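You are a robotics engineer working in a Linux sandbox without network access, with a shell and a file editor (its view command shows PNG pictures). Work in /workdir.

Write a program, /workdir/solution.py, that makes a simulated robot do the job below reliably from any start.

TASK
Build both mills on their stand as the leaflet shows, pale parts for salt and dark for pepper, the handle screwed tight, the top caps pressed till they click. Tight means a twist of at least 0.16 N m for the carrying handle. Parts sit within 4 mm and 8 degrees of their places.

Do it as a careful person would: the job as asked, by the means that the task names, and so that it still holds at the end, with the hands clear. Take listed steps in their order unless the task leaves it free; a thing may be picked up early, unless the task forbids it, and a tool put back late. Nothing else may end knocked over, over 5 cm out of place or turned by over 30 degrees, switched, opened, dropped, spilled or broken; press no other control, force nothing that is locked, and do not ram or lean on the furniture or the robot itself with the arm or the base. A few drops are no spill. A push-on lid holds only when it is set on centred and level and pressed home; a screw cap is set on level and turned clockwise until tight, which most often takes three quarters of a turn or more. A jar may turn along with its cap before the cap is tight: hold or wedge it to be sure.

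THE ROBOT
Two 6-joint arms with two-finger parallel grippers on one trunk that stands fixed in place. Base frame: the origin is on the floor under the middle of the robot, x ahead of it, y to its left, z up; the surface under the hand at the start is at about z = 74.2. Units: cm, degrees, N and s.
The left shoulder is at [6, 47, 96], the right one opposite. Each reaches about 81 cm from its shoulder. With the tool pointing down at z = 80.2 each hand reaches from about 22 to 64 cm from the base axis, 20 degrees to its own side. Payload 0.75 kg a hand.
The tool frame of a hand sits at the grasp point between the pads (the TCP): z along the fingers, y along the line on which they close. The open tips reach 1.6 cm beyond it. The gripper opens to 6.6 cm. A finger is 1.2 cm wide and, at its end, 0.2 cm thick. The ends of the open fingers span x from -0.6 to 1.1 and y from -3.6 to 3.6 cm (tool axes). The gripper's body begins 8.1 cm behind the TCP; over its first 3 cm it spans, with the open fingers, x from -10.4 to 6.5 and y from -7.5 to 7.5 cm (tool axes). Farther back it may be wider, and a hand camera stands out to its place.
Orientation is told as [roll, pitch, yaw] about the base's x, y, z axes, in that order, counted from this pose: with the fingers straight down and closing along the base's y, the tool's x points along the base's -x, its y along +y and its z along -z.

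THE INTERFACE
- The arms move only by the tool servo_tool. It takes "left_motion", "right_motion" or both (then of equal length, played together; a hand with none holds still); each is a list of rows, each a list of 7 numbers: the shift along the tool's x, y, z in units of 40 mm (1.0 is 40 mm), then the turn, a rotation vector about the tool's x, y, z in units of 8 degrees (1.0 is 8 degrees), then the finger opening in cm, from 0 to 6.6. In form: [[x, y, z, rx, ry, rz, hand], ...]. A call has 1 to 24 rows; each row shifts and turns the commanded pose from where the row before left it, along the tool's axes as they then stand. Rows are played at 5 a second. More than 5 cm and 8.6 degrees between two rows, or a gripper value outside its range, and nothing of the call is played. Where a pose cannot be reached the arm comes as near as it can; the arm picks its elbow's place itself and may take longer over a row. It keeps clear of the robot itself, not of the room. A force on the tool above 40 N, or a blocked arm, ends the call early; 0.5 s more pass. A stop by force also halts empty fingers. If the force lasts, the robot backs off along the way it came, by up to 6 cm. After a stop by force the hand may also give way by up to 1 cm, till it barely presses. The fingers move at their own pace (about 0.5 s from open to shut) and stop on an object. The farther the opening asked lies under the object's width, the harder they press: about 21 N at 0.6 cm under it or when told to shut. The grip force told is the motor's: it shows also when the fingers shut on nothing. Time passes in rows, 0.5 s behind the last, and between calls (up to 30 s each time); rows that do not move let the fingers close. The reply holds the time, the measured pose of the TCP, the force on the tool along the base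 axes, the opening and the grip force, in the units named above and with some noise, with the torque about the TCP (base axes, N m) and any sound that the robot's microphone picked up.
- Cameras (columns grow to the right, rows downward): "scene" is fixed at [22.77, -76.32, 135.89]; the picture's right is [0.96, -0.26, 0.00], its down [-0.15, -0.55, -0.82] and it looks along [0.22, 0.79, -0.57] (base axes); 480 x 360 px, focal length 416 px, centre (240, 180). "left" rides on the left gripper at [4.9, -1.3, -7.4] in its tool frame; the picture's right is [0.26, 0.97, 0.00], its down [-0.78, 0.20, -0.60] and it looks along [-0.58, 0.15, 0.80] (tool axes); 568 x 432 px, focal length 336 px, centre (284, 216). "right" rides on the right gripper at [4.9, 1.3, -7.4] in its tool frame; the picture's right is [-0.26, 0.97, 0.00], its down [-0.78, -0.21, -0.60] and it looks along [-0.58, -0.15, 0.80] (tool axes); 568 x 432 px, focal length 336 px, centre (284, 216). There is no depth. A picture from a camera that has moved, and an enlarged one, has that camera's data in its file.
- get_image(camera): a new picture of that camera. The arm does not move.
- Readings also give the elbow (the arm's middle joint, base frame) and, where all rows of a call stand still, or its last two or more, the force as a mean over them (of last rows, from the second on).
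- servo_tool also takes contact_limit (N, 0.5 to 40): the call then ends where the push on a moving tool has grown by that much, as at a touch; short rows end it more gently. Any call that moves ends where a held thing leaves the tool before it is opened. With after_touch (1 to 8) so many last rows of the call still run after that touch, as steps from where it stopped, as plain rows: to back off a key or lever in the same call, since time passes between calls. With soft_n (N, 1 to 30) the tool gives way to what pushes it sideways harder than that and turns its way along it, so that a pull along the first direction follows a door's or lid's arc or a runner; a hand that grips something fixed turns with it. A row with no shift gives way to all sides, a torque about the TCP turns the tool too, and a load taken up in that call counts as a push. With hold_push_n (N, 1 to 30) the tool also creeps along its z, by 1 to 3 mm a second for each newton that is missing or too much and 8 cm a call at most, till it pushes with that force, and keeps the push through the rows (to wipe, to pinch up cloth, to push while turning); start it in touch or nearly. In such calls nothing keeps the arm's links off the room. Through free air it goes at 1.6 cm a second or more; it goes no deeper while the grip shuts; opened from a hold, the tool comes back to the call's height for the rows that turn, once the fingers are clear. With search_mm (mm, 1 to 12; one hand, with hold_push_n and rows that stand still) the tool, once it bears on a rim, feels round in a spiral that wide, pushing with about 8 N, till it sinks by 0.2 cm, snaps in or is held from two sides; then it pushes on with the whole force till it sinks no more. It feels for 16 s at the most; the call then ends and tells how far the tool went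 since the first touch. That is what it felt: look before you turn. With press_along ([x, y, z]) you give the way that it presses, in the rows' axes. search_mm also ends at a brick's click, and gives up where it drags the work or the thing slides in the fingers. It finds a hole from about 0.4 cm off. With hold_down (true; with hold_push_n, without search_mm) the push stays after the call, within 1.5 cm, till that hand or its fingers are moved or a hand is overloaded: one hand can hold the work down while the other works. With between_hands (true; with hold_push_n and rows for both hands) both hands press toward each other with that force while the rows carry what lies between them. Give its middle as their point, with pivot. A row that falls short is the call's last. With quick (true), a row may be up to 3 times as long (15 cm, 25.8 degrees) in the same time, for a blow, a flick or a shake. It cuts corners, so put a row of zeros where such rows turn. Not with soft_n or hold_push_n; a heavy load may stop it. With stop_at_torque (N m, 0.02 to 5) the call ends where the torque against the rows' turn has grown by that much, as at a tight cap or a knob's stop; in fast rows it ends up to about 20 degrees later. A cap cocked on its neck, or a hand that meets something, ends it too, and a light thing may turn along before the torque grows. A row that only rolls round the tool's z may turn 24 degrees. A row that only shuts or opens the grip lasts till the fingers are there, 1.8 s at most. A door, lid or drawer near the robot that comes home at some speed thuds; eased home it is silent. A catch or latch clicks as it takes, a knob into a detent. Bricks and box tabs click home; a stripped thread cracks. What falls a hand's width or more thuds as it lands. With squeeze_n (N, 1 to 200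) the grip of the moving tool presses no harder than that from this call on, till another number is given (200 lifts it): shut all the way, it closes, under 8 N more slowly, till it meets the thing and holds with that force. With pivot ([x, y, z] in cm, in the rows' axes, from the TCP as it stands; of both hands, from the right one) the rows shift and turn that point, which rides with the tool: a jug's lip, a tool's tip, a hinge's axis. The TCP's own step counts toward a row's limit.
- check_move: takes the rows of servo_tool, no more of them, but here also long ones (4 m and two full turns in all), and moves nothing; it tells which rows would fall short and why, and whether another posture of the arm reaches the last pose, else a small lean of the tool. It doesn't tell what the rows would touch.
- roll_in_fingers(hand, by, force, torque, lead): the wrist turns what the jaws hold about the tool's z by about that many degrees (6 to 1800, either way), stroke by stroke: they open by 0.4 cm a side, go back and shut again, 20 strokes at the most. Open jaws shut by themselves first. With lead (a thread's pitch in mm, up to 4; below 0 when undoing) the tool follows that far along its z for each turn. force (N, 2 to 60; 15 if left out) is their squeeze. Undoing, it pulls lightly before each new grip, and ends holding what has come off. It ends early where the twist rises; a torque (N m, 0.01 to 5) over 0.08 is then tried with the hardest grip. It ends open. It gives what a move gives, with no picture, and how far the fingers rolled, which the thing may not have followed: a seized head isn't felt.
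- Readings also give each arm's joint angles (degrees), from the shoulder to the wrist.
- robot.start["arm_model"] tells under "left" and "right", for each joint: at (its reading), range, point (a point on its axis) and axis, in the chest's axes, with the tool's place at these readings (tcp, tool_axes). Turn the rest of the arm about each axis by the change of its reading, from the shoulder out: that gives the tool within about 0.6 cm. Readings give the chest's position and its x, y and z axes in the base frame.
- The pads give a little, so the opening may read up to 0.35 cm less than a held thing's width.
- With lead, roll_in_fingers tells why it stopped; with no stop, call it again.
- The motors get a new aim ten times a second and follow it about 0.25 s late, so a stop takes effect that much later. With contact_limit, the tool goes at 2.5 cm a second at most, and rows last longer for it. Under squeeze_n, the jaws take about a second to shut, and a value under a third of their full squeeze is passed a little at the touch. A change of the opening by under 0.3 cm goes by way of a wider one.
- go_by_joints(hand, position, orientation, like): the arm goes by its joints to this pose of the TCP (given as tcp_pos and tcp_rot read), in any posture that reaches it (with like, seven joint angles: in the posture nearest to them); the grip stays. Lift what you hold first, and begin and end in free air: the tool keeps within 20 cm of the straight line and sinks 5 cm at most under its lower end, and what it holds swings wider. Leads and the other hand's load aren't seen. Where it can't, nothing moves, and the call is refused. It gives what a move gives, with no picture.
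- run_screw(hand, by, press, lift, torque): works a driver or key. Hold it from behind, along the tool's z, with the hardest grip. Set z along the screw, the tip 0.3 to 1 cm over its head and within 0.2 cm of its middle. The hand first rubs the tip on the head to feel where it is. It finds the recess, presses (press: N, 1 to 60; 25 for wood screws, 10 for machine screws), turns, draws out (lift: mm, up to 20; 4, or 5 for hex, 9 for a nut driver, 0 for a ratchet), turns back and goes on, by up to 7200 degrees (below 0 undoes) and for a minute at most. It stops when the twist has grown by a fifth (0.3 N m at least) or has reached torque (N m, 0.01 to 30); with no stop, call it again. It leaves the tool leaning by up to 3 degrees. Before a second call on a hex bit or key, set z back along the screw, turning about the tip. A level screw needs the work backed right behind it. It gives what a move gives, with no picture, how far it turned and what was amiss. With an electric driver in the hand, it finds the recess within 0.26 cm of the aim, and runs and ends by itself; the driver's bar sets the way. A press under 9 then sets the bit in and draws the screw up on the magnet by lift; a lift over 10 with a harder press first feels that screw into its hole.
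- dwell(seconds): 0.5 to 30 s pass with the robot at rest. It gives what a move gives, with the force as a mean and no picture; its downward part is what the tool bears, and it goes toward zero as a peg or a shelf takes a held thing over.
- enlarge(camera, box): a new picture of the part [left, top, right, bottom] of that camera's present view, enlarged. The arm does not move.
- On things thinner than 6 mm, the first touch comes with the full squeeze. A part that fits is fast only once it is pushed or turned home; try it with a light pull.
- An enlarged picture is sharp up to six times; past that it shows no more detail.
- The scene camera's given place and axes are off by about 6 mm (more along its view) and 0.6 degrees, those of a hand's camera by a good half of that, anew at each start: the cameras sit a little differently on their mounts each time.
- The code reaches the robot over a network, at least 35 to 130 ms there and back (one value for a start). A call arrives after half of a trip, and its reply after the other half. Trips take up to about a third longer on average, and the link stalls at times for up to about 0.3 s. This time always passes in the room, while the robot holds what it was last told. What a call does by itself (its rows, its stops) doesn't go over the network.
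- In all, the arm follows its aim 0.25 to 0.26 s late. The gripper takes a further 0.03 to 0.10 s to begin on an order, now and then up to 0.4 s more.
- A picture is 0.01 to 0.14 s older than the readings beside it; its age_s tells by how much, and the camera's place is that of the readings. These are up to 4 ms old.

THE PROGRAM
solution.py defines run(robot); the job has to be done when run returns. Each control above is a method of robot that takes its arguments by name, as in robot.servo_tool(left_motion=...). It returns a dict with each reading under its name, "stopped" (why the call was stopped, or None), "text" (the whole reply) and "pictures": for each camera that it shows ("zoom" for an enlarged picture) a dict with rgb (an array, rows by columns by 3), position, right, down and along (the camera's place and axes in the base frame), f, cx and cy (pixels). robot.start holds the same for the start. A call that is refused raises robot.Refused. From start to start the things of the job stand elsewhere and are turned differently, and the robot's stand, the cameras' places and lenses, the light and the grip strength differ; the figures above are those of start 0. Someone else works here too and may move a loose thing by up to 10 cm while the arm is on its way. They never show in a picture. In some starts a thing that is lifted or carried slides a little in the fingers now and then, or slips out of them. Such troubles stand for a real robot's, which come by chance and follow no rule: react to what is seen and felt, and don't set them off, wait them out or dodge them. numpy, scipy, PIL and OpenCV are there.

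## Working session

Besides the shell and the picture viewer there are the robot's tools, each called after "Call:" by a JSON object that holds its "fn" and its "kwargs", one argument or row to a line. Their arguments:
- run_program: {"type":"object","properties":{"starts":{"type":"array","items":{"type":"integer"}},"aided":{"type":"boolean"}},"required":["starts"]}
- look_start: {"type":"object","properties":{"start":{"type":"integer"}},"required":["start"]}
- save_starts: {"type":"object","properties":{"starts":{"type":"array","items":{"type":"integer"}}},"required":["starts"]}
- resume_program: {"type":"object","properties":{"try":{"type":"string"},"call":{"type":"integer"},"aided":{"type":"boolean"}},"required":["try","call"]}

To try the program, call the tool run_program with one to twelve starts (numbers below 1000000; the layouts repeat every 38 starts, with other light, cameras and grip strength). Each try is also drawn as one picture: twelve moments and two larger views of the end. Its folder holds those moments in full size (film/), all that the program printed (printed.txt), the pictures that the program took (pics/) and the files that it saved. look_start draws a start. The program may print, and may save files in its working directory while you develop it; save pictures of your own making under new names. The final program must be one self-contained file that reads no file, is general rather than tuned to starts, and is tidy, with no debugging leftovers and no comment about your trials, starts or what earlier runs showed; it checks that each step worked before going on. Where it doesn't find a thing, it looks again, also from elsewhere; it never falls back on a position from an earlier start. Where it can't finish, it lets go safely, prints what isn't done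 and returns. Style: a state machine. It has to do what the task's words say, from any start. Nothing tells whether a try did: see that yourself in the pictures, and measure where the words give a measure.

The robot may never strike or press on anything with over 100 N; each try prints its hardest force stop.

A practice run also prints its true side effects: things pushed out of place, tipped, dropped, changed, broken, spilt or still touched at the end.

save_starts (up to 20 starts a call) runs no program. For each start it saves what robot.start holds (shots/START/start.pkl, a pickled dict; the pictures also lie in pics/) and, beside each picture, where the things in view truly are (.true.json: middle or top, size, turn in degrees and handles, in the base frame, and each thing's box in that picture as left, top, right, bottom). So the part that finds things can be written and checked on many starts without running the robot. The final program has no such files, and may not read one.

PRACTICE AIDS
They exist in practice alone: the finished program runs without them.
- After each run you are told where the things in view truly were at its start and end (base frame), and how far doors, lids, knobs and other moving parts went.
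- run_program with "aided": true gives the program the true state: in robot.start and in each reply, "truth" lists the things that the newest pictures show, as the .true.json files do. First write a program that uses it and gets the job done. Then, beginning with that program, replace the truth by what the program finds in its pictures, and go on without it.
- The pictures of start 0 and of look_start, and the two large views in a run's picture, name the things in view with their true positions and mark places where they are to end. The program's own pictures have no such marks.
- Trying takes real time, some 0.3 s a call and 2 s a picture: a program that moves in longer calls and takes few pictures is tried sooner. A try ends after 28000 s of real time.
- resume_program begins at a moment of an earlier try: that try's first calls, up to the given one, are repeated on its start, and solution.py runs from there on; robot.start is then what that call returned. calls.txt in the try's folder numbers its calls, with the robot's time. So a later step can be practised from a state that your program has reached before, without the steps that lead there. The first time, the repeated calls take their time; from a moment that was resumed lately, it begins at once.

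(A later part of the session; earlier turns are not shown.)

```bash
cd /workdir; cat src/j_job.py
```

```text
# --------------------------------------------------------------------------------------
# The job: a state machine in which each state returns the next one
# --------------------------------------------------------------------------------------

PATIENCE = 7
FASTENED = ("handle", "cap")
STATIONS, TIGHT, MOST_TURNING = 9, 0.17, 3000


class Job:
    def __init__(self, robot):
        self.rig, self.kit = Rig(robot), Kit()
        self.belief, self.arms = self.rig.belief, self.rig.arms
        self.arm, self.part, self.goal, self.grip, self.facing = self.arms[0], None, None, None, None
        self.gates, self.misses, self.watched_from = [], 0, []
        self.headings, self.twists, self.turned = [], [], 0.0
        self.errands, self.fastened, self.refuted = None, False, []
        self.troubles, self.surveyed = 0, False
        self.belief.loosen(self.kit.stand, doubt(self.kit.stand))

    def run(self):
        state = self.survey
        while state:
            state = self.advance(state)

    def advance(self, state):
        try:
            return state()
        except Trouble as trouble:
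            print(f"Trouble in '{state.__name__}': {trouble}")
            self.troubles, self.surveyed = self.troubles + 1, False
            if self.part and state in (self.choose, self.approach, self.grasp):
                self.refuted.append(copy(self.part))
            return self.recover if self.troubles < PATIENCE + 4 else self.report

    # ---- Moving ----

    @property
    def obstacles(self):
        return self.kit.obstacles(self.arm.held)

    def go(self, arm, pose):
        goal = arm.posture_for(pose, 5.0)
        way = goal is not None and route(arm, goal, self.obstacles, self.rig.other(arm).room())
        if not way:
            raise Trouble(f"the {arm.side} arm has no free way")
        self.rig.play(arm, way)

    def park(self, arm):
        home = Pose([24, 33 * arm.sign, TABLE + 30], leaning(-38 * arm.sign, 15))
        if norm(arm.tool.pose.p - home.p) > 3:
            arm.opening = OPEN
            self.go(arm, home)

    def park_both(self):
        for arm in (self.rig.other(self.arm), self.arm)[::(-1) ** self.troubles]:
            self.park(arm)

    def upright(self, base):
        """The tool's pose that holds the part upright with its base at a point."""
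        return Pose(base, self.facing) @ self.part.local.inv()

    def bring_to(self, base, touching=False):
        """Take the held part straight to a point, in stages that each start from where it really got."""
        start = self.part.pose.p
        count = int(norm(base - start) / 3.0) + 1
        for k in range(count):
            self.rig.play(self.arm, line(self.arm, self.upright(start + (base - start) * (k + 1) / count), 0.4), touching)

    def round_handle(self, heading, height):
        """The tool's pose at the handle's knob."""
        return Pose(self.goal.point + UP * height, turn_z(heading)) @ (self.part.local.inv() if self.arm.held else self.grip)

    def swing_to(self, heading, height, touching=False):
        """Take the tool round the handle's axis; how far aside of its aim it ends."""
        arm = self.arm
        now = bearing(arm.tool.pose.R @ self.round_handle(0, 0).R[0])
        headings = np.linspace(now, heading, int(abs(heading - now) / (4 if touching else 7)) + 2)[1:]
        poses = [self.round_handle(h, height) for h in headings]
        self.rig.play(arm, postures_for(arm, poses), touching)
        return norm((arm.tool.pose.p - poses[-1].p)[:2])

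    def attach(self, thing, parent, covariance):
        thing.local, thing.parent = parent.pose.inv() @ thing.pose if parent else thing.pose, parent
        self.belief.loosen(thing, covariance, keep=0)

    def let_go(self, opening):
        arm, held = self.arm, self.arm.held
        arm.held = None
        if held:
            self.attach(held, self.kit.stand if self.goal.step else None, deviations(0.1, 0.15, 1.0, 0.01))
        self.rig.ease(arm)
        self.rig.grip(arm, opening)

    # ---- Seeing ----

    def views(self, focus, size):
        """Pictures from the working hand, and enlarged ones from each other camera that can see a point."""
        others = [self.rig.other(self.arm).camera, self.rig.scene]
        return [self.rig.look(self.arm.camera)] + [self.rig.look(camera, focus, size) for camera in others if self.rig.sees(camera, focus)]

    def observe(self, pictures, subjects):
        """Fit the belief to pictures, with ever more doubt till they bear the subjects out; how well they do."""
        things, saved, best = self.kit.things, self.belief.saved(), (-np.inf,)
        held = self.arm.held
        slides = [slide for slide in SLIDES if held in subjects and slide[0] < held.shape.height]
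        for scale, slide in [(1, None), (3, None), (8, None)] + [(4, slide) for slide in slides]:
            self.belief.restore(saved)
            if slide:
                held.local = slid(held, *slide)
            for thing in subjects:
                self.belief.loosen(thing, scale ** 2 * doubt(thing))
            for arm in self.arms:
                self.belief.loosen(arm.tool, (scale - 1) ** 2 * DRIFT_DOUBT)
            self.belief.fit(pictures, things)
            of_things = [support(pictures, [thing], things) for thing in subjects] + [weakest_support(pictures, self.part, things)]
            shares = of_things + [support([picture], subjects, things, CLEAR) for picture in pictures]
            worth = np.mean(shares) + min(shares) - 0.1 * np.log(scale)
            if worth > best[0]:
                best = (worth, min(of_things), self.belief.saved())
            if min(shares) >= CLEAR:
                break
        self.belief.restore(best[2])
        for picture in pictures:
            picture.pose = picture.camera.pose
        return best[1]

    def confirm(self, pictures):
        """Make sure that the part is where it is believed to be."""
        if self.observe(pictures, [self.part]) < PRESENT - 0.02 * self.troubles:
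            raise Trouble(f"the {self.part.kind} is not seen where it should be")

    def follow_knob(self):
        """The stand may creep while the handle is turned: see where the knob is now, and turn round that place."""
        self.belief.loosen(self.kit.stand, deviations(0.2, 0, 0, 0.5))
        self.confirm([self.rig.look(self.arm.camera)])
        self.goal = self.goal._replace(point=np.r_[self.part.top[:2], self.kit.seat(self.goal.step)[2]])
        self.rig.rest()

    def close_ups(self, focus, size):
        """Enlarged pictures of a point from several sides, taken from high above the table."""
        yield self.rig.look(self.rig.scene, focus, size)
        for arm in self.arms:
            for change in (-30, 0, 30):
                heading = bearing(focus - arm.kinematics.shoulder) + change
                poses = [viewing(arm, focus, heading, slope, 32 / np.sin(np.radians(slope))) for slope in (56, 48, 41)]
                for pose in [pose for pose in poses if arm.posture_for(pose, 5.0) is not None][:1]:
                    self.go(arm, pose)
                    yield self.rig.look(arm.camera, focus, size)
            self.park(arm)

    def likeness(self, picture, thing):
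        """How well a picture can be made to show a thing, its base too, since any straight edge may pass for a rod."""
        things, saved = self.kit.things + [thing], self.belief.saved()
        self.belief.fit([picture], things)
        share = min(support([picture], [thing], things), 1.4 * Outline(picture, thing, things).support(up_to=3.5))
        self.belief.restore(saved)
        return share

    def bears_out(self, thing):
        """Whether close-ups show a thing that the survey has only hinted at."""
        self.belief.loosen(thing, 2 * doubt(thing) + deviations(0, 0.06, np.degrees(0.06 / thing.shape.radius), 0))
        shares = [self.likeness(picture, thing) for picture in self.close_ups(thing.middle, 5 + thing.shape.height / 2)]
        self.belief.forget(thing)
        return np.median([share for share in shares if share] or 0) > CLEAR - 0.01 * (2 + self.troubles)

    def watch(self, focus):
        """Bring the idle hand's camera to where it sees a point across the other view of it."""
        worker, arm = self.arm, self.rig.other(self.arm)
        busy = np.vstack([worker.spheres(), worker.spheres()[:-LINKS] - np.r_[UP * (self.part.pose.p - self.goal.point), 0]])
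        overhead = self.part.kind == "handle"
        other_eye = (self.rig.scene if overhead else worker.camera).pose.p
        screens = self.kit.obstacles(self.part, *self.goal.near)
        choices = []
        for change, slope, distance in product(range(-60, 61, 15), (15, 28, 42), (22, 29)):
            heading = bearing(focus - arm.kinematics.shoulder) + change
            pose = viewing(arm, focus, heading, slope, distance)
            q = arm.posture_for(pose)
            if q is None:
                continue
            spheres, sight = arm.spheres(q), sight_line(focus, pose.out(arm.camera.local.p))
            if gaps(spheres, self.obstacles).min() < 2 or arm_gap(spheres, busy) < 4:
                continue
            free = min(gaps(sight, screens).min(), arm_gap(sight[1:], worker.spheres()) + 1)
            across = abs(np.sin(np.radians(abs(heading - bearing(focus - other_eye)) - 10)))
            hiding = overhead and arm_gap(sight_line(focus, other_eye), spheres) < 1.5
            tried = any(abs(heading - earlier) < 25 for earlier in self.watched_from)
            choices.append((3 * across + 0.6 * min(free, 2.5) - 0.03 * distance - abs(slope - 25) / 40 - abs(change) / 120
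                            - 2 * hiding - 3 * tried, heading, pose))
        for _, heading, pose in sorted(choices, key=lambda choice: -choice[0])[:6]:
            way = route(arm, arm.posture_for(pose), self.obstacles, worker.room())
            if way:
                self.watched_from.append(heading)
                return self.rig.play(arm, way)

    def tour(self):
        """Pictures from each hand's round over the table, and of each tile when the arms hid least of it from the scene camera."""
        rig, pictures, tiles = self.rig, [], dict.fromkeys(TILES, (-1, None))
        aside = min(self.troubles, 1) * turn_z(140 * self.troubles)[0]

        def overlook():
            for tile in TILES:
                focus = np.r_[tile, TABLE + 3] + aside
                free = np.mean([rig.sees(rig.scene, focus + shift) for shift in lattice(14, 7)])
                if free > tiles[tile][0] + 0.1:
                    tiles[tile] = free, rig.look(rig.scene, focus, 14)

        overlook()
        for arm in self.arms:
            for x, y, heading, slope in VIEWS:
                pose = viewing(arm, [x, y * arm.sign, TABLE] + 3 * aside, (heading + 12 * aside[0]) * arm.sign, slope, 38)
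                if arm.posture_for(pose, 5.0) is not None:
                    self.go(arm, pose)
                    pictures.append(rig.look(arm.camera))
                    overlook()
            self.park(arm)
        return [picture for _, picture in tiles.values()] + pictures

    # ---- States ----

    def survey(self):
        """Look over the table from many places, from other ones after trouble, and find the kit."""
        kit = self.kit
        self.park_both()
        if self.troubles >= PATIENCE:
            return self.report
        known, kit.surroundings = kit.surroundings.places, Surroundings()
        try:
            survey = Survey(self.rig, kit, self.tour())
            survey.find_fingers()
            survey.find_stand()
            survey.find_parts(self.part, 12 * (1 + self.troubles // 3), self.refuted, self.bears_out)
            known = np.vstack([known, [thing.pose.p[:2] for thing in kit.things]])
        finally:
            kit.surroundings = Surroundings(known)
        self.errands, self.surveyed = None, True
        return self.choose

    def choose(self):
        """Settle which part is taken next, by which hand and how."""
        kit = self.kit
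        if not kit.todo:
            return self.finish
        if not self.surveyed or self.troubles >= PATIENCE:
            return self.survey
        step, part = kit.todo[0], kit.part_for(kit.todo[0])
        self.part = part
        if part is None:
            raise Trouble(f"no {step.kind} is found")
        for kit.surroundings.rim in Surroundings.RIMS:
            direct = kit.plan_step(self.arms)
            if self.errands is None or direct.cost > EASY:
                self.errands = kit.errands(self.arms)
            asides = (kit.plan_aside(self.arms, thing) for thing, due in self.errands.items() if due == step)
            plan = next(filter(None, asides), direct)
            if plan.cost < np.inf:
                _, self.part, self.goal, self.arm, self.grip, self.facing = plan
                return self.approach
        raise Trouble(f"no hand can take the {step.kind}")

    def grasp_pose(self):
        return Pose(self.part.pose.p, self.facing) @ self.grip

    def approach(self):
        """Come up to the part, and see at two distances that it is still there."""
        arm, part, planned = self.arm, self.part, self.part.pose.p
        self.park(self.rig.other(arm))
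        arm.opening = opening_for(part.kind)
        self.go(arm, backed(self.grasp_pose(), 6.5))
        for distance in (2.5, None):
            self.confirm([self.rig.look(arm.camera)])
            if norm(part.pose.p - planned) > 0.6:
                return self.withdraw
            if distance:
                self.rig.play(arm, line(arm, backed(self.grasp_pose(), distance)))
        return self.inspect if self.is_done() else self.grasp

    def withdraw(self):
        """Draw back from a part that is not where the grip was planned."""
        self.troubles, self.errands = self.troubles + 1, None
        self.rig.play(self.arm, line(self.arm, backed(self.arm.tool.pose, 3)))
        return self.choose

    def grasp(self):
        arm, part, pose = self.arm, self.part, self.grasp_pose()
        self.rig.rest()
        self.rig.play(arm, line(arm, pose))
        self.rig.settle(arm, pose, HANDLING[part.kind].contact, across=0.15, height=0.12)
        self.rig.grip(arm, 0)
        width = grip_width(part.kind)
        if abs(arm.width + 0.15 - width) > min(0.6, width / 2):
            raise Trouble(f"the fingers shut to {arm.width:.1f} cm on the {part.kind}")
        threaded, lift = self.goal.step and self.kit.is_threaded(part, self.goal.step), lift_for(part)
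        part.local, part.parent = Pose(part.pose.p, self.facing), None
        self.attach(part, arm.tool, np.diag(np.r_[0.15, 0.06, 0.15, np.radians([1.0, 2.0, 1.0])] ** 2))
        part.local.p[1] = 0
        arm.held, arm.held_width = part, arm.width
        self.gates, self.misses = HANDLING[part.kind].gates[bool(threaded):] if self.goal.step else [], 0
        if threaded:
            self.facing = turn_z(bearing(self.facing[:, 0]))
            return self.align if self.gates else self.lower
        self.rig.play(arm, line(arm, lifted(arm.tool.pose, lift)))
        return self.carry

    def carry(self):
        part, goal = self.part, self.goal
        cost, frame = self.kit.placing(self.arm, part, part.local.inv(), goal)
        if cost == np.inf:
            cost, frame = self.kit.placing(self.arm, part, self.grip, goal)
        self.facing = frame.R
        self.go(self.arm, self.upright(goal.point + UP * (goal.rise + 0.8)))
        if self.gates:
            return self.align
        self.confirm(self.views(part.middle, 8))
        return self.lower

    def gate(self):
        """The thing that forms the next narrow place, and the middle of that place."""
        return self.kit.guide(self.goal.step, self.gates[0]), self.kit.gate_point(self.goal.step, self.gates[0])

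    def hover(self):
        """Take the part over the next narrow place, the higher the more often it has missed, and up before across."""
        point = self.gate()[1] + UP * (1.6 + 0.5 * self.misses)
        if self.part.pose.p[2] < point[2] - 1.4:
            self.rig.play(self.arm, line(self.arm, lifted(self.arm.tool.pose, point[2] - self.part.pose.p[2])))
        self.bring_to(point)

    def align(self):
        """Hold the part just above the next narrow place, and centre it by sight."""
        arm, part, play = self.arm, self.part, self.gates[0].play
        guide, point = self.gate()
        self.hover()
        if not self.misses:
            self.watched_from = []
        if self.misses != 1:
            self.watch(point + UP)
        for thing in self.goal.near:
            self.belief.loosen(thing, doubt(thing))
        for _ in range(4):
            before = self.gate()[1] - part.pose.p
            pictures = self.views(self.gate()[1] + UP, 4.5 + self.misses)
            if self.observe(pictures, [part, guide]) < PRESENT - 0.015 * (self.misses + self.troubles):
                return self.missed("is not seen clearly")
            change = norm(self.gate()[1] - part.pose.p - before)
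            self.rig.rest()
            if change > 1.0:
                self.hover()
            self.rig.settle(arm, self.upright(self.gate()[1] + UP * 0.5), part.local.p, across=play)
            if change < 0.15 + play:
                break
        return self.thread

    def missed(self, how):
        self.misses += 1
        if self.misses > 4:
            self.hover()
            raise Trouble(f"the {self.part.kind} {how}")
        return self.align

    def thread(self):
        """Lower the part through the narrow place, and check that it has passed."""
        part, (guide, point) = self.part, self.gate()
        self.bring_to(point - UP * min(1.1, point[2] - self.goal.point[2] + 0.4), touching=True)
        if part.pose.p[2] < point[2] - 0.28 and (part.kind in FASTENED or part.pose.p[2] > self.goal.point[2] + 1.5):
            self.observe(self.views(point, 4.5), [part])
        off = part.pose.p - self.gate()[1]
        if (off[2] > -0.28 or norm(off[:2]) > self.gates[0].play + 0.6 or part.tilt > 10) and not self.has_clicked():
            return self.missed("does not go on")
        self.gates = self.gates[1:]
        if self.gates:
            self.misses = 0
        return self.align if self.gates else self.lower

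    def lower(self):
        part, seat = self.part, self.goal.point
        guide = self.goal.step and self.kit.guide(self.goal.step, HANDLING[part.kind].gates[-1])
        if guide:
            seat = self.kit.seat(self.goal.step) if guide is self.kit.stand else guide.pose.out(UP * (seat[2] - guide.pose.p[2]))
            self.goal = self.goal._replace(point=seat)
        if part.pose.p[2] > seat[2] + 1.5:
            self.bring_to(seat + UP)
        if guide and part.kind in FASTENED:
            return self.engage if part.kind == "handle" else self.press
        if part.pose.p[2] > seat[2] + 0.15:
            self.bring_to(seat - UP * 0.3, touching=True)
        return self.release

    def engage(self):
        """Give the handle its first part turn on the stud."""
        self.park(self.rig.other(self.arm))
        low, high = sweep(self.arm, self.goal.point, self.grip, self.obstacles, opening_for("handle"))
        if high - low < 25:
            raise Trouble("there is no room to turn the handle")
        self.headings, self.twists = np.linspace(high, low, STATIONS + 1), []
        self.swing_to(low, 0.1, touching=True)
        return self.regrip

    def regrip(self):
        """Swing back for the next stroke. The first runs with open fingers, to learn the joints' own friction."""
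        self.let_go(opening_for("handle"))
        self.follow_knob()
        self.swing_to(self.headings[0], 0.25)
        self.follow_knob()
        self.rig.settle(self.arm, self.round_handle(self.headings[0], 0.25), PAD, across=0.15, height=0.3)
        if self.twists:
            self.rig.grip(self.arm, 0)
            if self.arm.width < grip_width("handle") - 0.8:
                raise Trouble("the fingers missed the handle")
        return self.screw

    def screw(self):
        """One clockwise stroke; at each station the twist is compared with what it was there in the earlier strokes."""
        twists, extra = [], []
        for k, heading in enumerate(self.headings[1:]):
            aside = self.swing_to(heading, -0.05, touching=True)
            twists.append(self.rig.reply[self.arm.side + "_ft_torque"][2])
            if self.twists:
                self.turned += self.headings[k] - heading
                if aside > 0.7:
                    break
                extra.append(twists[k] - np.median([stroke[k] for stroke in self.twists]))
            if self.turned > 400 and sum(extra[-3:]) > 3 * TIGHT and sum(twist > TIGHT for twist in extra[-3:]) > 1:
                self.fastened = True
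                self.belief.loosen(self.part, deviations(0, 0.3, 0, 0))
                return self.release
        else:
            self.twists.append(twists)
        if self.turned > MOST_TURNING:
            self.turned = 0.0
            raise Trouble("the handle turns without getting tight")
        return self.regrip

    def press(self):
        """Push the cap down, harder each time, till it clicks; should the click be missed, it must be seen to lie flush."""
        for depth in (0.4, 0.8, 1.2, 1.6):
            if not self.has_clicked():
                self.bring_to(self.goal.point - UP * depth, touching=True)
        self.rig.rest()
        if not self.has_clicked():
            self.rig.ease(self.arm)
            self.confirm(self.views(self.part.middle, 4.5))
            if not self.kit.is_seated(self.part, self.goal.step):
                self.gates = HANDLING["cap"].gates
                return self.missed("does not click")
            print(f"No click was heard, but the {self.goal.step.mill} cap lies flush after a hard press.")
        self.fastened = True
        return self.release

    def has_clicked(self):
        return self.part.kind == "cap" and "snap" in self.rig.heard

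    def release(self):
        arm, pose = self.arm, self.arm.tool.pose
        self.let_go(opening_for(self.part.kind))
        self.rig.play(arm, line(arm, backed(pose, 4)))
        return self.inspect

    def is_done(self):
        step = self.goal.step
        return step and self.kit.is_seated(self.part, step) and (step.kind not in FASTENED or self.fastened or self.has_clicked())

    def inspect(self):
        """See that the part is where it belongs before it counts as done."""
        part, step = self.part, self.goal.step
        self.confirm(self.views(part.middle, 8))
        if not step:
            self.errands = {thing: due for thing, due in (self.errands or {}).items() if thing is not part}
        elif self.is_done():
            if not part.parent:
                self.attach(part, self.kit.stand, doubt(part))
            self.kit.mount(part)
            self.troubles, self.part, self.fastened, self.rig.heard = 0, None, False, ""
        else:
            raise Trouble(f"the {part.kind} is not home")
        return self.choose

    def recover(self):
        """Set down or let go whatever is held, and draw back."""
        arm, part = self.arm, self.part
        self.rig.rest()
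        on_its_way = arm.held and not (self.goal.step and self.kit.is_threaded(part, self.goal.step))
        if on_its_way and arm.holds() and self.troubles < PATIENCE + 2:
            goals = self.kit.free_spots(part)
            costs = [self.kit.placing(arm, part, part.local.inv(), goal)[0] + k for k, goal in enumerate(goals)]
            if min(costs, default=np.inf) < np.inf:
                self.goal, self.gates = goals[int(np.argmin(costs))], []
                return self.carry
        if arm.held or arm.opening == 0:
            self.let_go(opening_for(part.kind))
        if part and part.distance(arm.tool.pose.p[None]) < 3:
            self.rig.play(arm, line(arm, backed(arm.tool.pose, 4)))
        return self.survey if self.kit.todo else self.finish

    def finish(self):
        self.park_both()
        return self.report

    def report(self):
        left = [f"{step.mill} {step.kind}" if step.mill else step.kind for step in self.kit.todo]
        print("Not done: " + ", ".join(left) if left else "Both mills are built, the handle is tight and the caps are home.")


def run(robot):
    Job(robot).run()
```

```bash
cd /workdir; cat src/a_base.py src/b_shapes.py src/h_kit.py
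```

```text
from collections import Counter, namedtuple
from copy import copy
from itertools import chain, product

import cv2
import numpy as np
from scipy.spatial.distance import cdist
from scipy.spatial.transform import Rotation

UP = np.array([0.0, 0.0, 1.0])
TABLE = 74.15

norm = np.linalg.norm


class Trouble(Exception):
    """A step did not go as it should."""


def unit(v):
    return v / np.maximum(norm(v, axis=-1, keepdims=True), 1e-9)


def turn(rotvec):
    return cv2.Rodrigues(np.asarray(rotvec, float))[0]


def rotvec(R):
    return Rotation.from_matrix(R).as_rotvec()


def turn_z(degrees):
    return turn(UP * np.radians(degrees))


def swing(a, b):
    """The shortest rotation vector that takes direction a to direction b."""
    axis = np.cross(a, b)
    return unit(axis) * np.arctan2(norm(axis), a @ b)


class Pose:
    """A rigid placement: rotation matrix R and origin p."""

    def __init__(self, p=(0, 0, 0), R=None):
        self.p = np.array(p, float)
        self.R = np.eye(3) if R is None else np.array(R, float)

    def __matmul__(self, other):
        return Pose(self.p + self.R @ other.p, self.R @ other.R)

    def inv(self):
        return Pose(-self.R.T @ self.p, self.R.T)

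    def out(self, points):
        return np.asarray(points, float) @ self.R.T + self.p

    def into(self, points):
        return (np.asarray(points, float) - self.p) @ self.R

    def moved(self, step):
        """Shifted by step[:3] and turned about its origin by step[3:], in outer axes."""
        return Pose(self.p + step[:3], turn(step[3:]) @ self.R if len(step) > 3 else self.R)

    def minus(self, other):
        return np.r_[self.p - other.p, rotvec(self.R @ other.R.T)]

    def towards(self, other, share):
        return self.moved(other.minus(self) * share)

    @property
    def axis(self):
        return self.R[:, 2]


# --------------------------------------------------------------------------------------
# Shapes of the kit's parts, in cm
# --------------------------------------------------------------------------------------

class Lathe:
    """A turned surface. Its profile (radius, height, is it a sharp edge) has the solid on its left."""

    def __init__(self, profile, at=(0, 0, 0), opaque=True):
        profile = np.array(profile, float)
        self.r, self.z, self.sharp = profile[:, 0], profile[:, 1], profile[:, 2] > 0
        self.at, self.opaque = np.array(at, float), opaque
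        self.normal = unit(np.c_[np.diff(self.z), -np.diff(self.r)])

    def edges(self, eye, step):
        """Points and tangents of the creases and outlines that face the eye."""
        eye = eye - self.at
        far, bearing = np.hypot(eye[0], eye[1]), np.arctan2(eye[1], eye[0])
        points, tangents = [], []
        for i, (r, z) in enumerate(zip(self.r, self.z)):
            if r < 0.05:
                continue
            count = int(np.clip(2 * np.pi * r / step, 10, 72))
            a = (np.arange(count) + 0.5) * 2 * np.pi / count
            sides = self.normal[max(i - 1, 0):i + 1]
            facing = sides[:, :1] * (far * np.cos(a) - r) + sides[:, 1:] * (eye[2] - z) > 0
            keep = facing.any(0) & (self.sharp[i] | ~facing.all(0))
            if not self.opaque and self.sharp[i]:
                keep[:] = True
            a = a[keep] + bearing
            points.append(np.c_[r * np.cos(a), r * np.sin(a), np.full(len(a), z)])
            tangents.append(np.c_[-np.sin(a), np.cos(a), np.zeros(len(a))])
        for i, (nr, nz) in enumerate(self.normal):
            cosine = (self.r[i] - nz * (eye[2] - self.z[i]) / nr) / far if nr > 0.05 else 2
            if abs(cosine) >= 1:
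                continue
            dr, dz = self.r[i + 1] - self.r[i], self.z[i + 1] - self.z[i]
            count = int(np.clip(round(np.hypot(dr, dz) / step), 0, 40))
            t = (np.arange(count) + 0.5) / max(count, 1)
            for a in (bearing + np.arccos(cosine), bearing - np.arccos(cosine)):
                r = self.r[i] + dr * t
                points.append(np.c_[r * np.cos(a), r * np.sin(a), self.z[i] + dz * t])
                tangents.append(np.tile([dr * np.cos(a), dr * np.sin(a), dz], (count, 1)))
        return np.vstack(points) + self.at, np.vstack(tangents)

    def hides(self, points, eye):
        if not self.opaque:
            return np.zeros(len(points), bool)
        p, d = points - self.at, unit(eye - points)
        reach = norm(eye - points, axis=1)[:, None]
        r0, z0 = self.r[:-1] - 0.02 * self.normal[:, 0], self.z[:-1] - 0.02 * self.normal[:, 1]
        dr, dz = np.diff(self.r), np.diff(self.z)
        dz = np.where(np.abs(dz) < 1e-3, 1e-3, dz)
        slope = dr / dz
        r_here, r_rate = r0 + slope * (p[:, 2:] - z0), slope * d[:, 2:]
        a = (d[:, :2] ** 2).sum(1)[:, None] - r_rate ** 2 + 1e-12
        b = (d[:, :2] * p[:, :2]).sum(1)[:, None] - r_here * r_rate
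        c = (p[:, :2] ** 2).sum(1)[:, None] - r_here ** 2
        root = b * b - a * c
        hit = np.zeros(root.shape, bool)
        for sign in (-1, 1):
            t = (-b + sign * np.sqrt(np.maximum(root, 0))) / a
            share = (p[:, 2:] + t * d[:, 2:] - z0) / dz
            hit |= (root > 0) & (t > 0.12) & (t < reach) & (share > 0) & (share < 1)
        return hit.any(1)


class Block:
    """A box with round pockets (x, y, radius) in its top."""

    def __init__(self, low, high, pockets=()):
        self.low, self.high, self.pockets = np.array(low, float), np.array(high, float), pockets

    def edges(self, eye, step):
        points, tangents = [np.zeros((0, 3))], [np.zeros((0, 3))]
        ends = np.array([self.low, self.high])
        facing = np.array([eye < self.low, eye > self.high])
        for k in range(3):
            i, j = (k + 1) % 3, (k + 2) % 3
            count = int(min((self.high[k] - self.low[k]) / step, 40))
            for a, b in np.ndindex(2, 2):
                on_floor = (i == 2 and a == 0) or (j == 2 and b == 0)
                if count and (facing[a, i] or facing[b, j]) and not on_floor:
                    line = np.empty((count, 3))
                    line[:, i], line[:, j] = ends[a, i], ends[b, j]
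                    line[:, k] = np.linspace(self.low[k], self.high[k], count + 2)[1:-1]
                    points.append(line)
                    tangents.append(np.tile(np.eye(3)[k], (count, 1)))
        return np.vstack(points), np.vstack(tangents)

    def hides(self, points, eye):
        d = eye - points + 1e-9
        t0, t1 = (self.low + 0.04 - points) / d, (self.high - 0.04 - points) / d
        enter, leave = np.minimum(t0, t1).max(1), np.maximum(t0, t1).min(1)
        hit = (enter < leave) & (leave > 0) & (enter < 1) & (self.high[2] - self.low[2] > 0.1)
        at_top = points + d * (self.high[2] - points[:, 2:]) / d[:, 2:]
        for x, y, radius in self.pockets:
            hit &= np.hypot(at_top[:, 0] - x, at_top[:, 1] - y) > radius + 0.02
        return hit


class Wires:
    """Straight edges that hide nothing."""

    def __init__(self, ends):
        self.ends = np.array(ends, float)

    def edges(self, eye, step):
        lines = [np.linspace(a, b, int(norm(b - a) / step) + 3)[1:-1] for a, b in self.ends]
        return np.vstack(lines), np.vstack([np.tile(line[-1] - line[0], (len(line), 1)) for line in lines])

    def hides(self, points, eye):
        return np.zeros(len(points), bool)


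class Shape:
    """What a thing looks like (pieces) and the room it takes (bulk: radius, from, to, and for slabs half x, half y)."""

    def __init__(self, pieces, bulk, clarity=1.0):
        self.pieces, self.bulk, self.clarity = pieces, np.array([(*b, 0, 0)[:5] for b in bulk], float), clarity
        self.radius, self.height = (self.bulk[:, 0] + norm(self.bulk[:, 3:], axis=1)).max(), self.bulk[:, 2].max()

    def distance(self, points):
        radius, bottom, top = self.bulk[:, :3].T
        out = norm(np.maximum(np.abs(points[:, None, :2]) - self.bulk[:, 3:], 0), axis=2) - radius
        over = np.maximum(bottom - points[:, 2:], points[:, 2:] - top)
        return (np.hypot(np.maximum(out, 0), np.maximum(over, 0)) + np.minimum(np.maximum(out, over), 0)).min(1)

    def width_at(self, height):
        return 2 * max(radius for radius, bottom, top in self.bulk[:, :3] if bottom <= height <= top)

    def spheres(self):
        return np.array([(0, 0, z, radius) for radius, bottom, top in self.bulk[:, :3]
                         for z in np.linspace(bottom, top, int((top - bottom) / max(radius, 1)) + 3)[1:-1]])

    def edges(self, eye, step):
        found = [piece.edges(eye, step) for piece in self.pieces]
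        return np.vstack([f[0] for f in found]), np.vstack([f[1] for f in found])

    def hides(self, points, eye):
        return np.any([piece.hides(points, eye) for piece in self.pieces], axis=0)


def turned(profile, bulk, opaque=True):
    return Shape([Lathe(profile, opaque=opaque)], bulk, 1.0 if opaque else 0.75)


def pocketed(length, width, top, floor, pockets):
    return [Block((-length / 2, -width / 2, 0), (length / 2, width / 2, top), pockets)] + [
        Lathe([(r + 1, top, 0), (r, top, 1), (r, floor, 1), (0, floor, 0)], (x, y, 0), False) for x, y, r in pockets]


STAND_TOP, SEAT_FLOOR, SEAT_X, SEAT_Y = 2.4, 1.65, 7.5, 0.85
RACK_TOP, RACK_FLOOR, RACK_PITCH = 1.8, 0.6, 6.0

SHAPES = {
    "foot": turned([(0, 0, 0), (2.5, 0, 0), (2.6, 0.15, 0), (2.6, 1.8, 1), (2.42, 1.8, 1), (2.3, 1.68, 1), (2.3, 0.4, 0),
                    (1.6, 0.4, 0), (1.6, 1.3, 1), (1.48, 1.3, 0), (1.4, 1.2, 1), (1.4, 0.4, 0), (0, 0.4, 0)], [(2.6, 0, 1.8)]),
    "spindle": turned([(0, 0, 0), (1.3, 0, 0), (1.3, 1.0, 0), (0.78, 2.4, 1), (0.3, 2.4, 0), (0.3, 13.45, 0),
                       (0.18, 13.6, 0), (0, 13.6, 0)], [(1.3, 0, 2.4), (0.3, 2.4, 13.6)]),
    "spring": turned([(0.55, 0, 0), (0.68, 0, 0), (0.68, 1.96, 1), (0.55, 1.96, 1), (0.55, 0, 0)], [(0.7, 0, 2.0)]),
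    "ring": turned([(1.75, 0, 0), (2.2, 0, 0), (2.2, 2.65, 1), (2.05, 2.8, 0), (1.75, 2.8, 1), (1.75, 0, 0)],
                   [(2.2, 0, 2.8)]),
    "barrel": turned([(2.35, 0, 1), (2.6, 0, 1), (2.6, 7.0, 1), (2.35, 7.0, 1), (2.35, 0, 0)], [(2.6, 0, 7.0)], False),
    "collar": turned([(0.4, 0, 0), (2.2, 0, 0), (2.2, 0.6, 0), (2.6, 0.6, 0), (2.6, 1.58, 1), (0.4, 1.6, 1), (0.4, 0, 0)],
                     [(2.6, 0, 1.6)]),
    "head": turned([(0.4, 0, 0), (2.3, 0, 0), (2.6, 0.5, 0), (2.7, 1.2, 0), (2.7, 1.9, 0), (2.4, 2.7, 0), (1.8, 3.2, 0),
                    (0.4, 3.2, 1), (0.4, 0, 0)], [(2.7, 0, 3.2)]),
    "cap": turned([(0, 0, 0), (0.85, 0, 0), (0.85, 1.3, 1), (0.5, 1.7, 1), (0, 1.7, 0)], [(0.85, 0, 1.7)]),
    "handle": turned([(0, 0, 0), (1.4, 0, 0), (1.4, 1.5, 1), (1.1, 1.8, 1), (0.45, 1.8, 0), (0.45, 13.5, 0), (1.1, 13.5, 0),
                      (1.5, 13.9, 0), (1.5, 16.1, 1), (1.1, 16.5, 0), (0, 16.5, 0)],
                     [(1.4, 0, 1.8), (0.45, 1.8, 13.5), (1.5, 13.5, 16.5)]),
    "stand": Shape(pocketed(22.4, 9.5, STAND_TOP, SEAT_FLOOR, [(x, SEAT_Y, 2.73) for x in (-SEAT_X, SEAT_X)])
                   + [Block((x - 3.05, -4.25, STAND_TOP), (x + 3.05, -2.45, STAND_TOP + 0.03)) for x in (-SEAT_X, SEAT_X)]
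                   + [Lathe([(0.4, STAND_TOP, 0), (0.4, 3.8, 0), (0.28, 4.0, 1), (0, 4.0, 0)], at=(0, SEAT_Y, 0))],
                   [(0.3, 0, STAND_TOP, 10.9, 4.45), (1.25, STAND_TOP, 4.0)]),
    "rack": Shape(pocketed(17.0, 4.4, RACK_TOP, RACK_FLOOR, [(k * RACK_PITCH, 0, 1.45) for k in (-1, 0, 1)]),
                  [(0.3, 0, RACK_TOP, 8.2, 1.9)]),
    "open fingers": Shape([Wires([np.array(line) * [1, side, 1] for side in (-1, 1) for line in (
        [(0.84, 3.54, 1.6), (1.49, 4.81, -1.5)], [(-0.14, 3.3, 1.6), (-1.56, 3.68, -2.5)],
        [(0.95, 3.3, 1.6), (-0.1, 3.3, 1.6)])])], [(5.0, 0, 1.0)]),
}


# --------------------------------------------------------------------------------------
# The kit: what goes where, and how it is best taken there
# --------------------------------------------------------------------------------------

Handling = namedtuple("Handling", "seat contact heights depth gates")
Gate = namedtuple("Gate", "kind height play")
Step = namedtuple("Step", "kind mill")
Goal = namedtuple("Goal", "point rise near step")
Plan = namedtuple("Plan", "cost part goal arm grip facing")

# seat: the part's base above the stand's underside; contact, heights, depth: where the fingers take it;
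# gates: the narrow places that its base passes on the way down.
ROD_TIP = SHAPES["spindle"].height
HANDLING = {
    "handle": Handling(STAND_TOP, PAD, (15.0,), 0.0, [Gate("stand", 4.0, 0.1)]),
    "foot": Handling(SEAT_FLOOR, FINGERTIP, (0.9,), 0.1, [Gate("stand", STAND_TOP, 0.1)]),
    "spindle": Handling(2.05, FINGERTIP, (10.0, 7.0), 0.5, [Gate("foot", 1.3, 0.1)]),
    "spring": Handling(4.4, FINGERTIP, (0.4, 0.8), 0.1, [Gate("spindle", ROD_TIP, 0.1)]),
    "ring": Handling(2.05, FINGERTIP, (1.5,), 0.1, [Gate("spindle", ROD_TIP, 0.5), Gate("foot", 1.8, 0.1)]),
    "barrel": Handling(3.45, FINGERTIP, (4.2,), 0.3, [Gate("spindle", ROD_TIP, 0.5), Gate("ring", 2.8, 0.1)]),
    "collar": Handling(9.85, FINGERTIP, (0.65,), 0.1, [Gate("spindle", ROD_TIP, 0.1), Gate("barrel", 7.0, 0.1)]),
    "head": Handling(11.45, FINGERTIP, (0.6,), 0.2, [Gate("spindle", ROD_TIP, 0.1)]),
    "cap": Handling(14.65, FINGERTIP, (0.4,), 0.1, [Gate("spindle", ROD_TIP, 0.1)]),
}
MILLS = {"salt": -SEAT_X, "pepper": SEAT_X, None: 0.0}
STEPS = [Step("handle", None)] + [Step(kind, mill) for kind in list(HANDLING)[1:] for mill in ("salt", "pepper")]
PALE_OR_DARK = ("spindle", "ring", "head")
EASY = 5.0


def grip_width(kind):
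    return SHAPES[kind].width_at(HANDLING[kind].heights[0] + 0.3)


def opening_for(kind):
    return min(grip_width(kind) + 2.2, OPEN)


def grip_for(part, lean, height):
    """How the fingers take a part; if it lies, they reach as far round it as the table lets them."""
    if part.tilt > 45:
        return hold(lean, FINGERNAIL, height, min(part.pose.out(UP * height)[2] - TABLE - 0.3, 1.2))
    return hold(lean, HANDLING[part.kind].contact, height, HANDLING[part.kind].depth)


def lift_for(part):
    return 3.2 + 1.5 * (part.pose.p[2] > TABLE + 0.3)


class Kit:
    """Where the stand, the rack and the parts are, and which steps are left."""

    def __init__(self):
        self.stand, self.racks, self.loose, self.built = Thing("stand", Pose()), [], [], {}
        self.todo, self.surroundings = list(STEPS), Surroundings()

    @property
    def things(self):
        return [self.stand, *self.racks, *self.built.values(), *self.loose]

    def mill(self, step):
        return [self.stand] + [thing for done, thing in self.built.items() if done.mill == step.mill]

    def seat(self, step):
        return self.stand.pose.out([MILLS[step.mill], SEAT_Y, HANDLING[step.kind].seat])

    def guide(self, step, gate):
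        return self.stand if gate.kind == "stand" else self.built[Step(gate.kind, step.mill)]

    def gate_point(self, step, gate):
        axis = [MILLS[step.mill], SEAT_Y] if gate.kind == "stand" else [0, 0]
        return self.guide(step, gate).pose.out([*axis, gate.height])

    def seat_goal(self, step):
        first = self.gate_point(step, HANDLING[step.kind].gates[0])
        return Goal(self.seat(step), first[2] + 1.5 - self.seat(step)[2], self.mill(step), step)

    def is_seated(self, part, step):
        off = part.pose.p - self.seat(step)
        return norm(off[:2]) < 1.0 and -0.45 < off[2] < 0.3 and part.tilt < 6

    def is_threaded(self, part, step):
        """Whether a part is past the first narrow place on the way to its seat."""
        off = part.pose.p - self.gate_point(step, HANDLING[step.kind].gates[0])
        return part.kind == step.kind and norm(off[:2]) < 2.0 and off[2] < -0.28 and part.tilt < 35

    def part_for(self, step):
        parts = [thing for thing in self.loose if thing.kind == step.kind]
        needed = sum(other.kind == step.kind for other in self.todo) if step.kind in PALE_OR_DARK else 1
        threaded = [part for part in parts if self.is_threaded(part, step)]
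        if threaded or len(parts) < needed:
            return threaded[0] if threaded else None
        if step.kind in PALE_OR_DARK:
            return (max if step.mill == "salt" else min)(parts, key=lambda part: part.shade)
        mirror = self.stand.pose.out([-MILLS[step.mill], SEAT_Y, 0])
        return min(parts, key=lambda part: norm((part.pose.p - self.seat(step))[:2]) - norm((part.pose.p - mirror)[:2]))

    def mount(self, part):
        self.loose.remove(part)
        self.built[self.todo.pop(0)] = part

    def without(self, part):
        kit = copy(self)
        kit.loose = [thing for thing in self.loose if thing is not part]
        return kit

    def after_step(self):
        """The kit as it will be after the next step."""
        step = self.todo[0]
        later = self.without(self.part_for(step))
        later.built, later.todo = {**self.built, step: Thing(step.kind, Pose(self.seat(step)))}, self.todo[1:]
        return later

    def obstacles(self, *ignored):
        return [thing for thing in self.things if thing not in ignored] + [self.surroundings]

    def taking(self, arm, part, grip):
        """The cost of picking a part up with a grip, and its frame turned to suit the arm."""
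        def poses(frame):
            return [frame @ grip, backed(frame @ grip, 3), backed(frame @ grip, 6.5), lifted(frame @ grip, lift_for(part) + 0.5)]
        base = Pose(part.pose.p, turn(swing(UP, part.pose.axis) * (part.tilt > 4)))
        near = [part] + (self.mill(self.todo[0]) if self.is_threaded(part, self.todo[0]) else [])
        return best_turn(arm, base, poses, self.obstacles(), near, opening_for(part.kind))

    def placing(self, arm, part, grip, goal):
        """The cost of setting it down at a goal, and its frame there."""
        def poses(frame):
            return [frame @ grip, lifted(frame @ grip, goal.rise / 2), lifted(frame @ grip, goal.rise + 0.5), backed(frame @ grip, 4)]
        if goal.step == STEPS[0]:
            low, high = sweep(arm, goal.point, grip, self.obstacles(part), opening_for(part.kind))
            return (110 - (high - low)) / 15 if high - low > 35 else np.inf, Pose(goal.point, turn_z((low + high) / 2))
        return best_turn(arm, Pose(goal.point), poses, self.obstacles(part), goal.near, opening_for(part.kind))

    def plan(self, arms, part, goals, enough=0.0):
        """The cheapest way to take a part to one of the goals, or the first that costs less than `enough`."""
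        handling, best = HANDLING[part.kind], Plan(np.inf, part, None, None, None, None)
        for lean, height, arm in product(sorted(range(10, 86, 5), key=lambda a: abs(a - 35)), handling.heights, arms):
            grip = grip_for(part, lean, height)
            taking, frame = self.taking(arm, part, grip)
            for goal in goals:
                across = arm.sign * (goal.point[1] - self.stand.pose.p[1]) < -3
                cost = taking + abs(lean - 35) / 100 + 1.5 * across + 0.3 * (height != handling.heights[0])
                cost += self.placing(arm, part, grip, goal)[0] if cost < best.cost else 0
                if cost < best.cost:
                    best = Plan(cost, part, goal, arm, grip, frame.R)
            if best.cost < enough:
                break
        return best

    def plan_step(self, arms, enough=0.0):
        return self.plan(arms, self.part_for(self.todo[0]), [self.seat_goal(self.todo[0])], enough)

    def free_spots(self, part, count=4):
        """Goals on bare table between the robot and the stand, the roomiest first."""
        middle = self.stand.pose.p
        near = self.surroundings.places[:, 0].min() + 1
        spots = np.array([(x, middle[1] + y, TABLE) for x in np.arange(near, middle[0] - 6) for y in np.arange(-18, 19)])
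        room = np.min([thing.distance(spots + UP) for thing in self.obstacles(part)[:-1]], axis=0) - part.shape.radius
        worth, goals = np.minimum(room, 5) + np.minimum(middle[0] - spots[:, 0], 14) / 5, []
        while len(goals) < count and (worth * (room > 1.2)).max() > 0:
            spot = spots[(worth * (room > 1.2)).argmax()]
            goals.append(Goal(spot, 3.0, [], None))
            worth[norm(spots - spot, axis=1) < 6] = 0
        return goals

    def in_the_way(self, arms, part, limit):
        """The parts round a part without which it could be mounted at a cost under the limit."""
        near = [other for other in self.loose if other is not part and norm(other.pose.p - part.pose.p) < 18]
        return [other for other in near if self.without(other).plan(arms, part, [self.seat_goal(self.todo[0])], limit).cost < limit]

    def outlook(self, arms):
        """The kit as it will be before each step to come, with the cost of that step."""
        kit = self
        while kit.todo:
            part = kit.part_for(kit.todo[0])
            yield kit, kit.plan_step(arms, EASY).cost if part and not kit.is_threaded(part, kit.todo[0]) else 0
            kit = kit.after_step()

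    def errands(self, arms):
        """Parts that are best set aside to ease a hard step, each with the step before which to do so."""
        errands, kits = {}, []
        for kit, direct in self.outlook(arms):
            kits.append(kit)
            if direct > EASY:
                part = kit.part_for(kit.todo[0])
                options = [(earlier.plan(arms, thing, earlier.free_spots(thing, 2), 1.0).cost - 0.05 * k + (thing is not part),
                            thing, earlier.todo[0])
                           for thing in [part] + kit.in_the_way(arms, part, EASY) for k, earlier in enumerate(kits)]
                cost, thing, step = min(options, key=lambda option: option[0])
                if cost < min(direct - 2, 3 * EASY):
                    errands.setdefault(thing, step)
        return errands

    def plan_aside(self, arms, part):
        """The way to set a part aside that most eases the steps to come; None if no way does."""
        def hardship(kit):
            return sum(np.clip(cost - EASY, 0, 5 * EASY) for _, cost in kit.outlook(arms))

        best = (hardship(self) - 0.5, None)
        for k, goal in enumerate(self.free_spots(part, 6)):
            plan, later = self.plan(arms, part, [goal], 1.0), self.without(part)
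            later.loose.append(Thing(part.kind, Pose(goal.point), shade=part.shade))
            effort = max(plan.cost - EASY, 0) + 0.1 * (min(plan.cost, EASY) + k)
            if effort < best[0]:
                best = min(best, (effort + hardship(later), plan), key=lambda pair: pair[0])
        return best[1]
```

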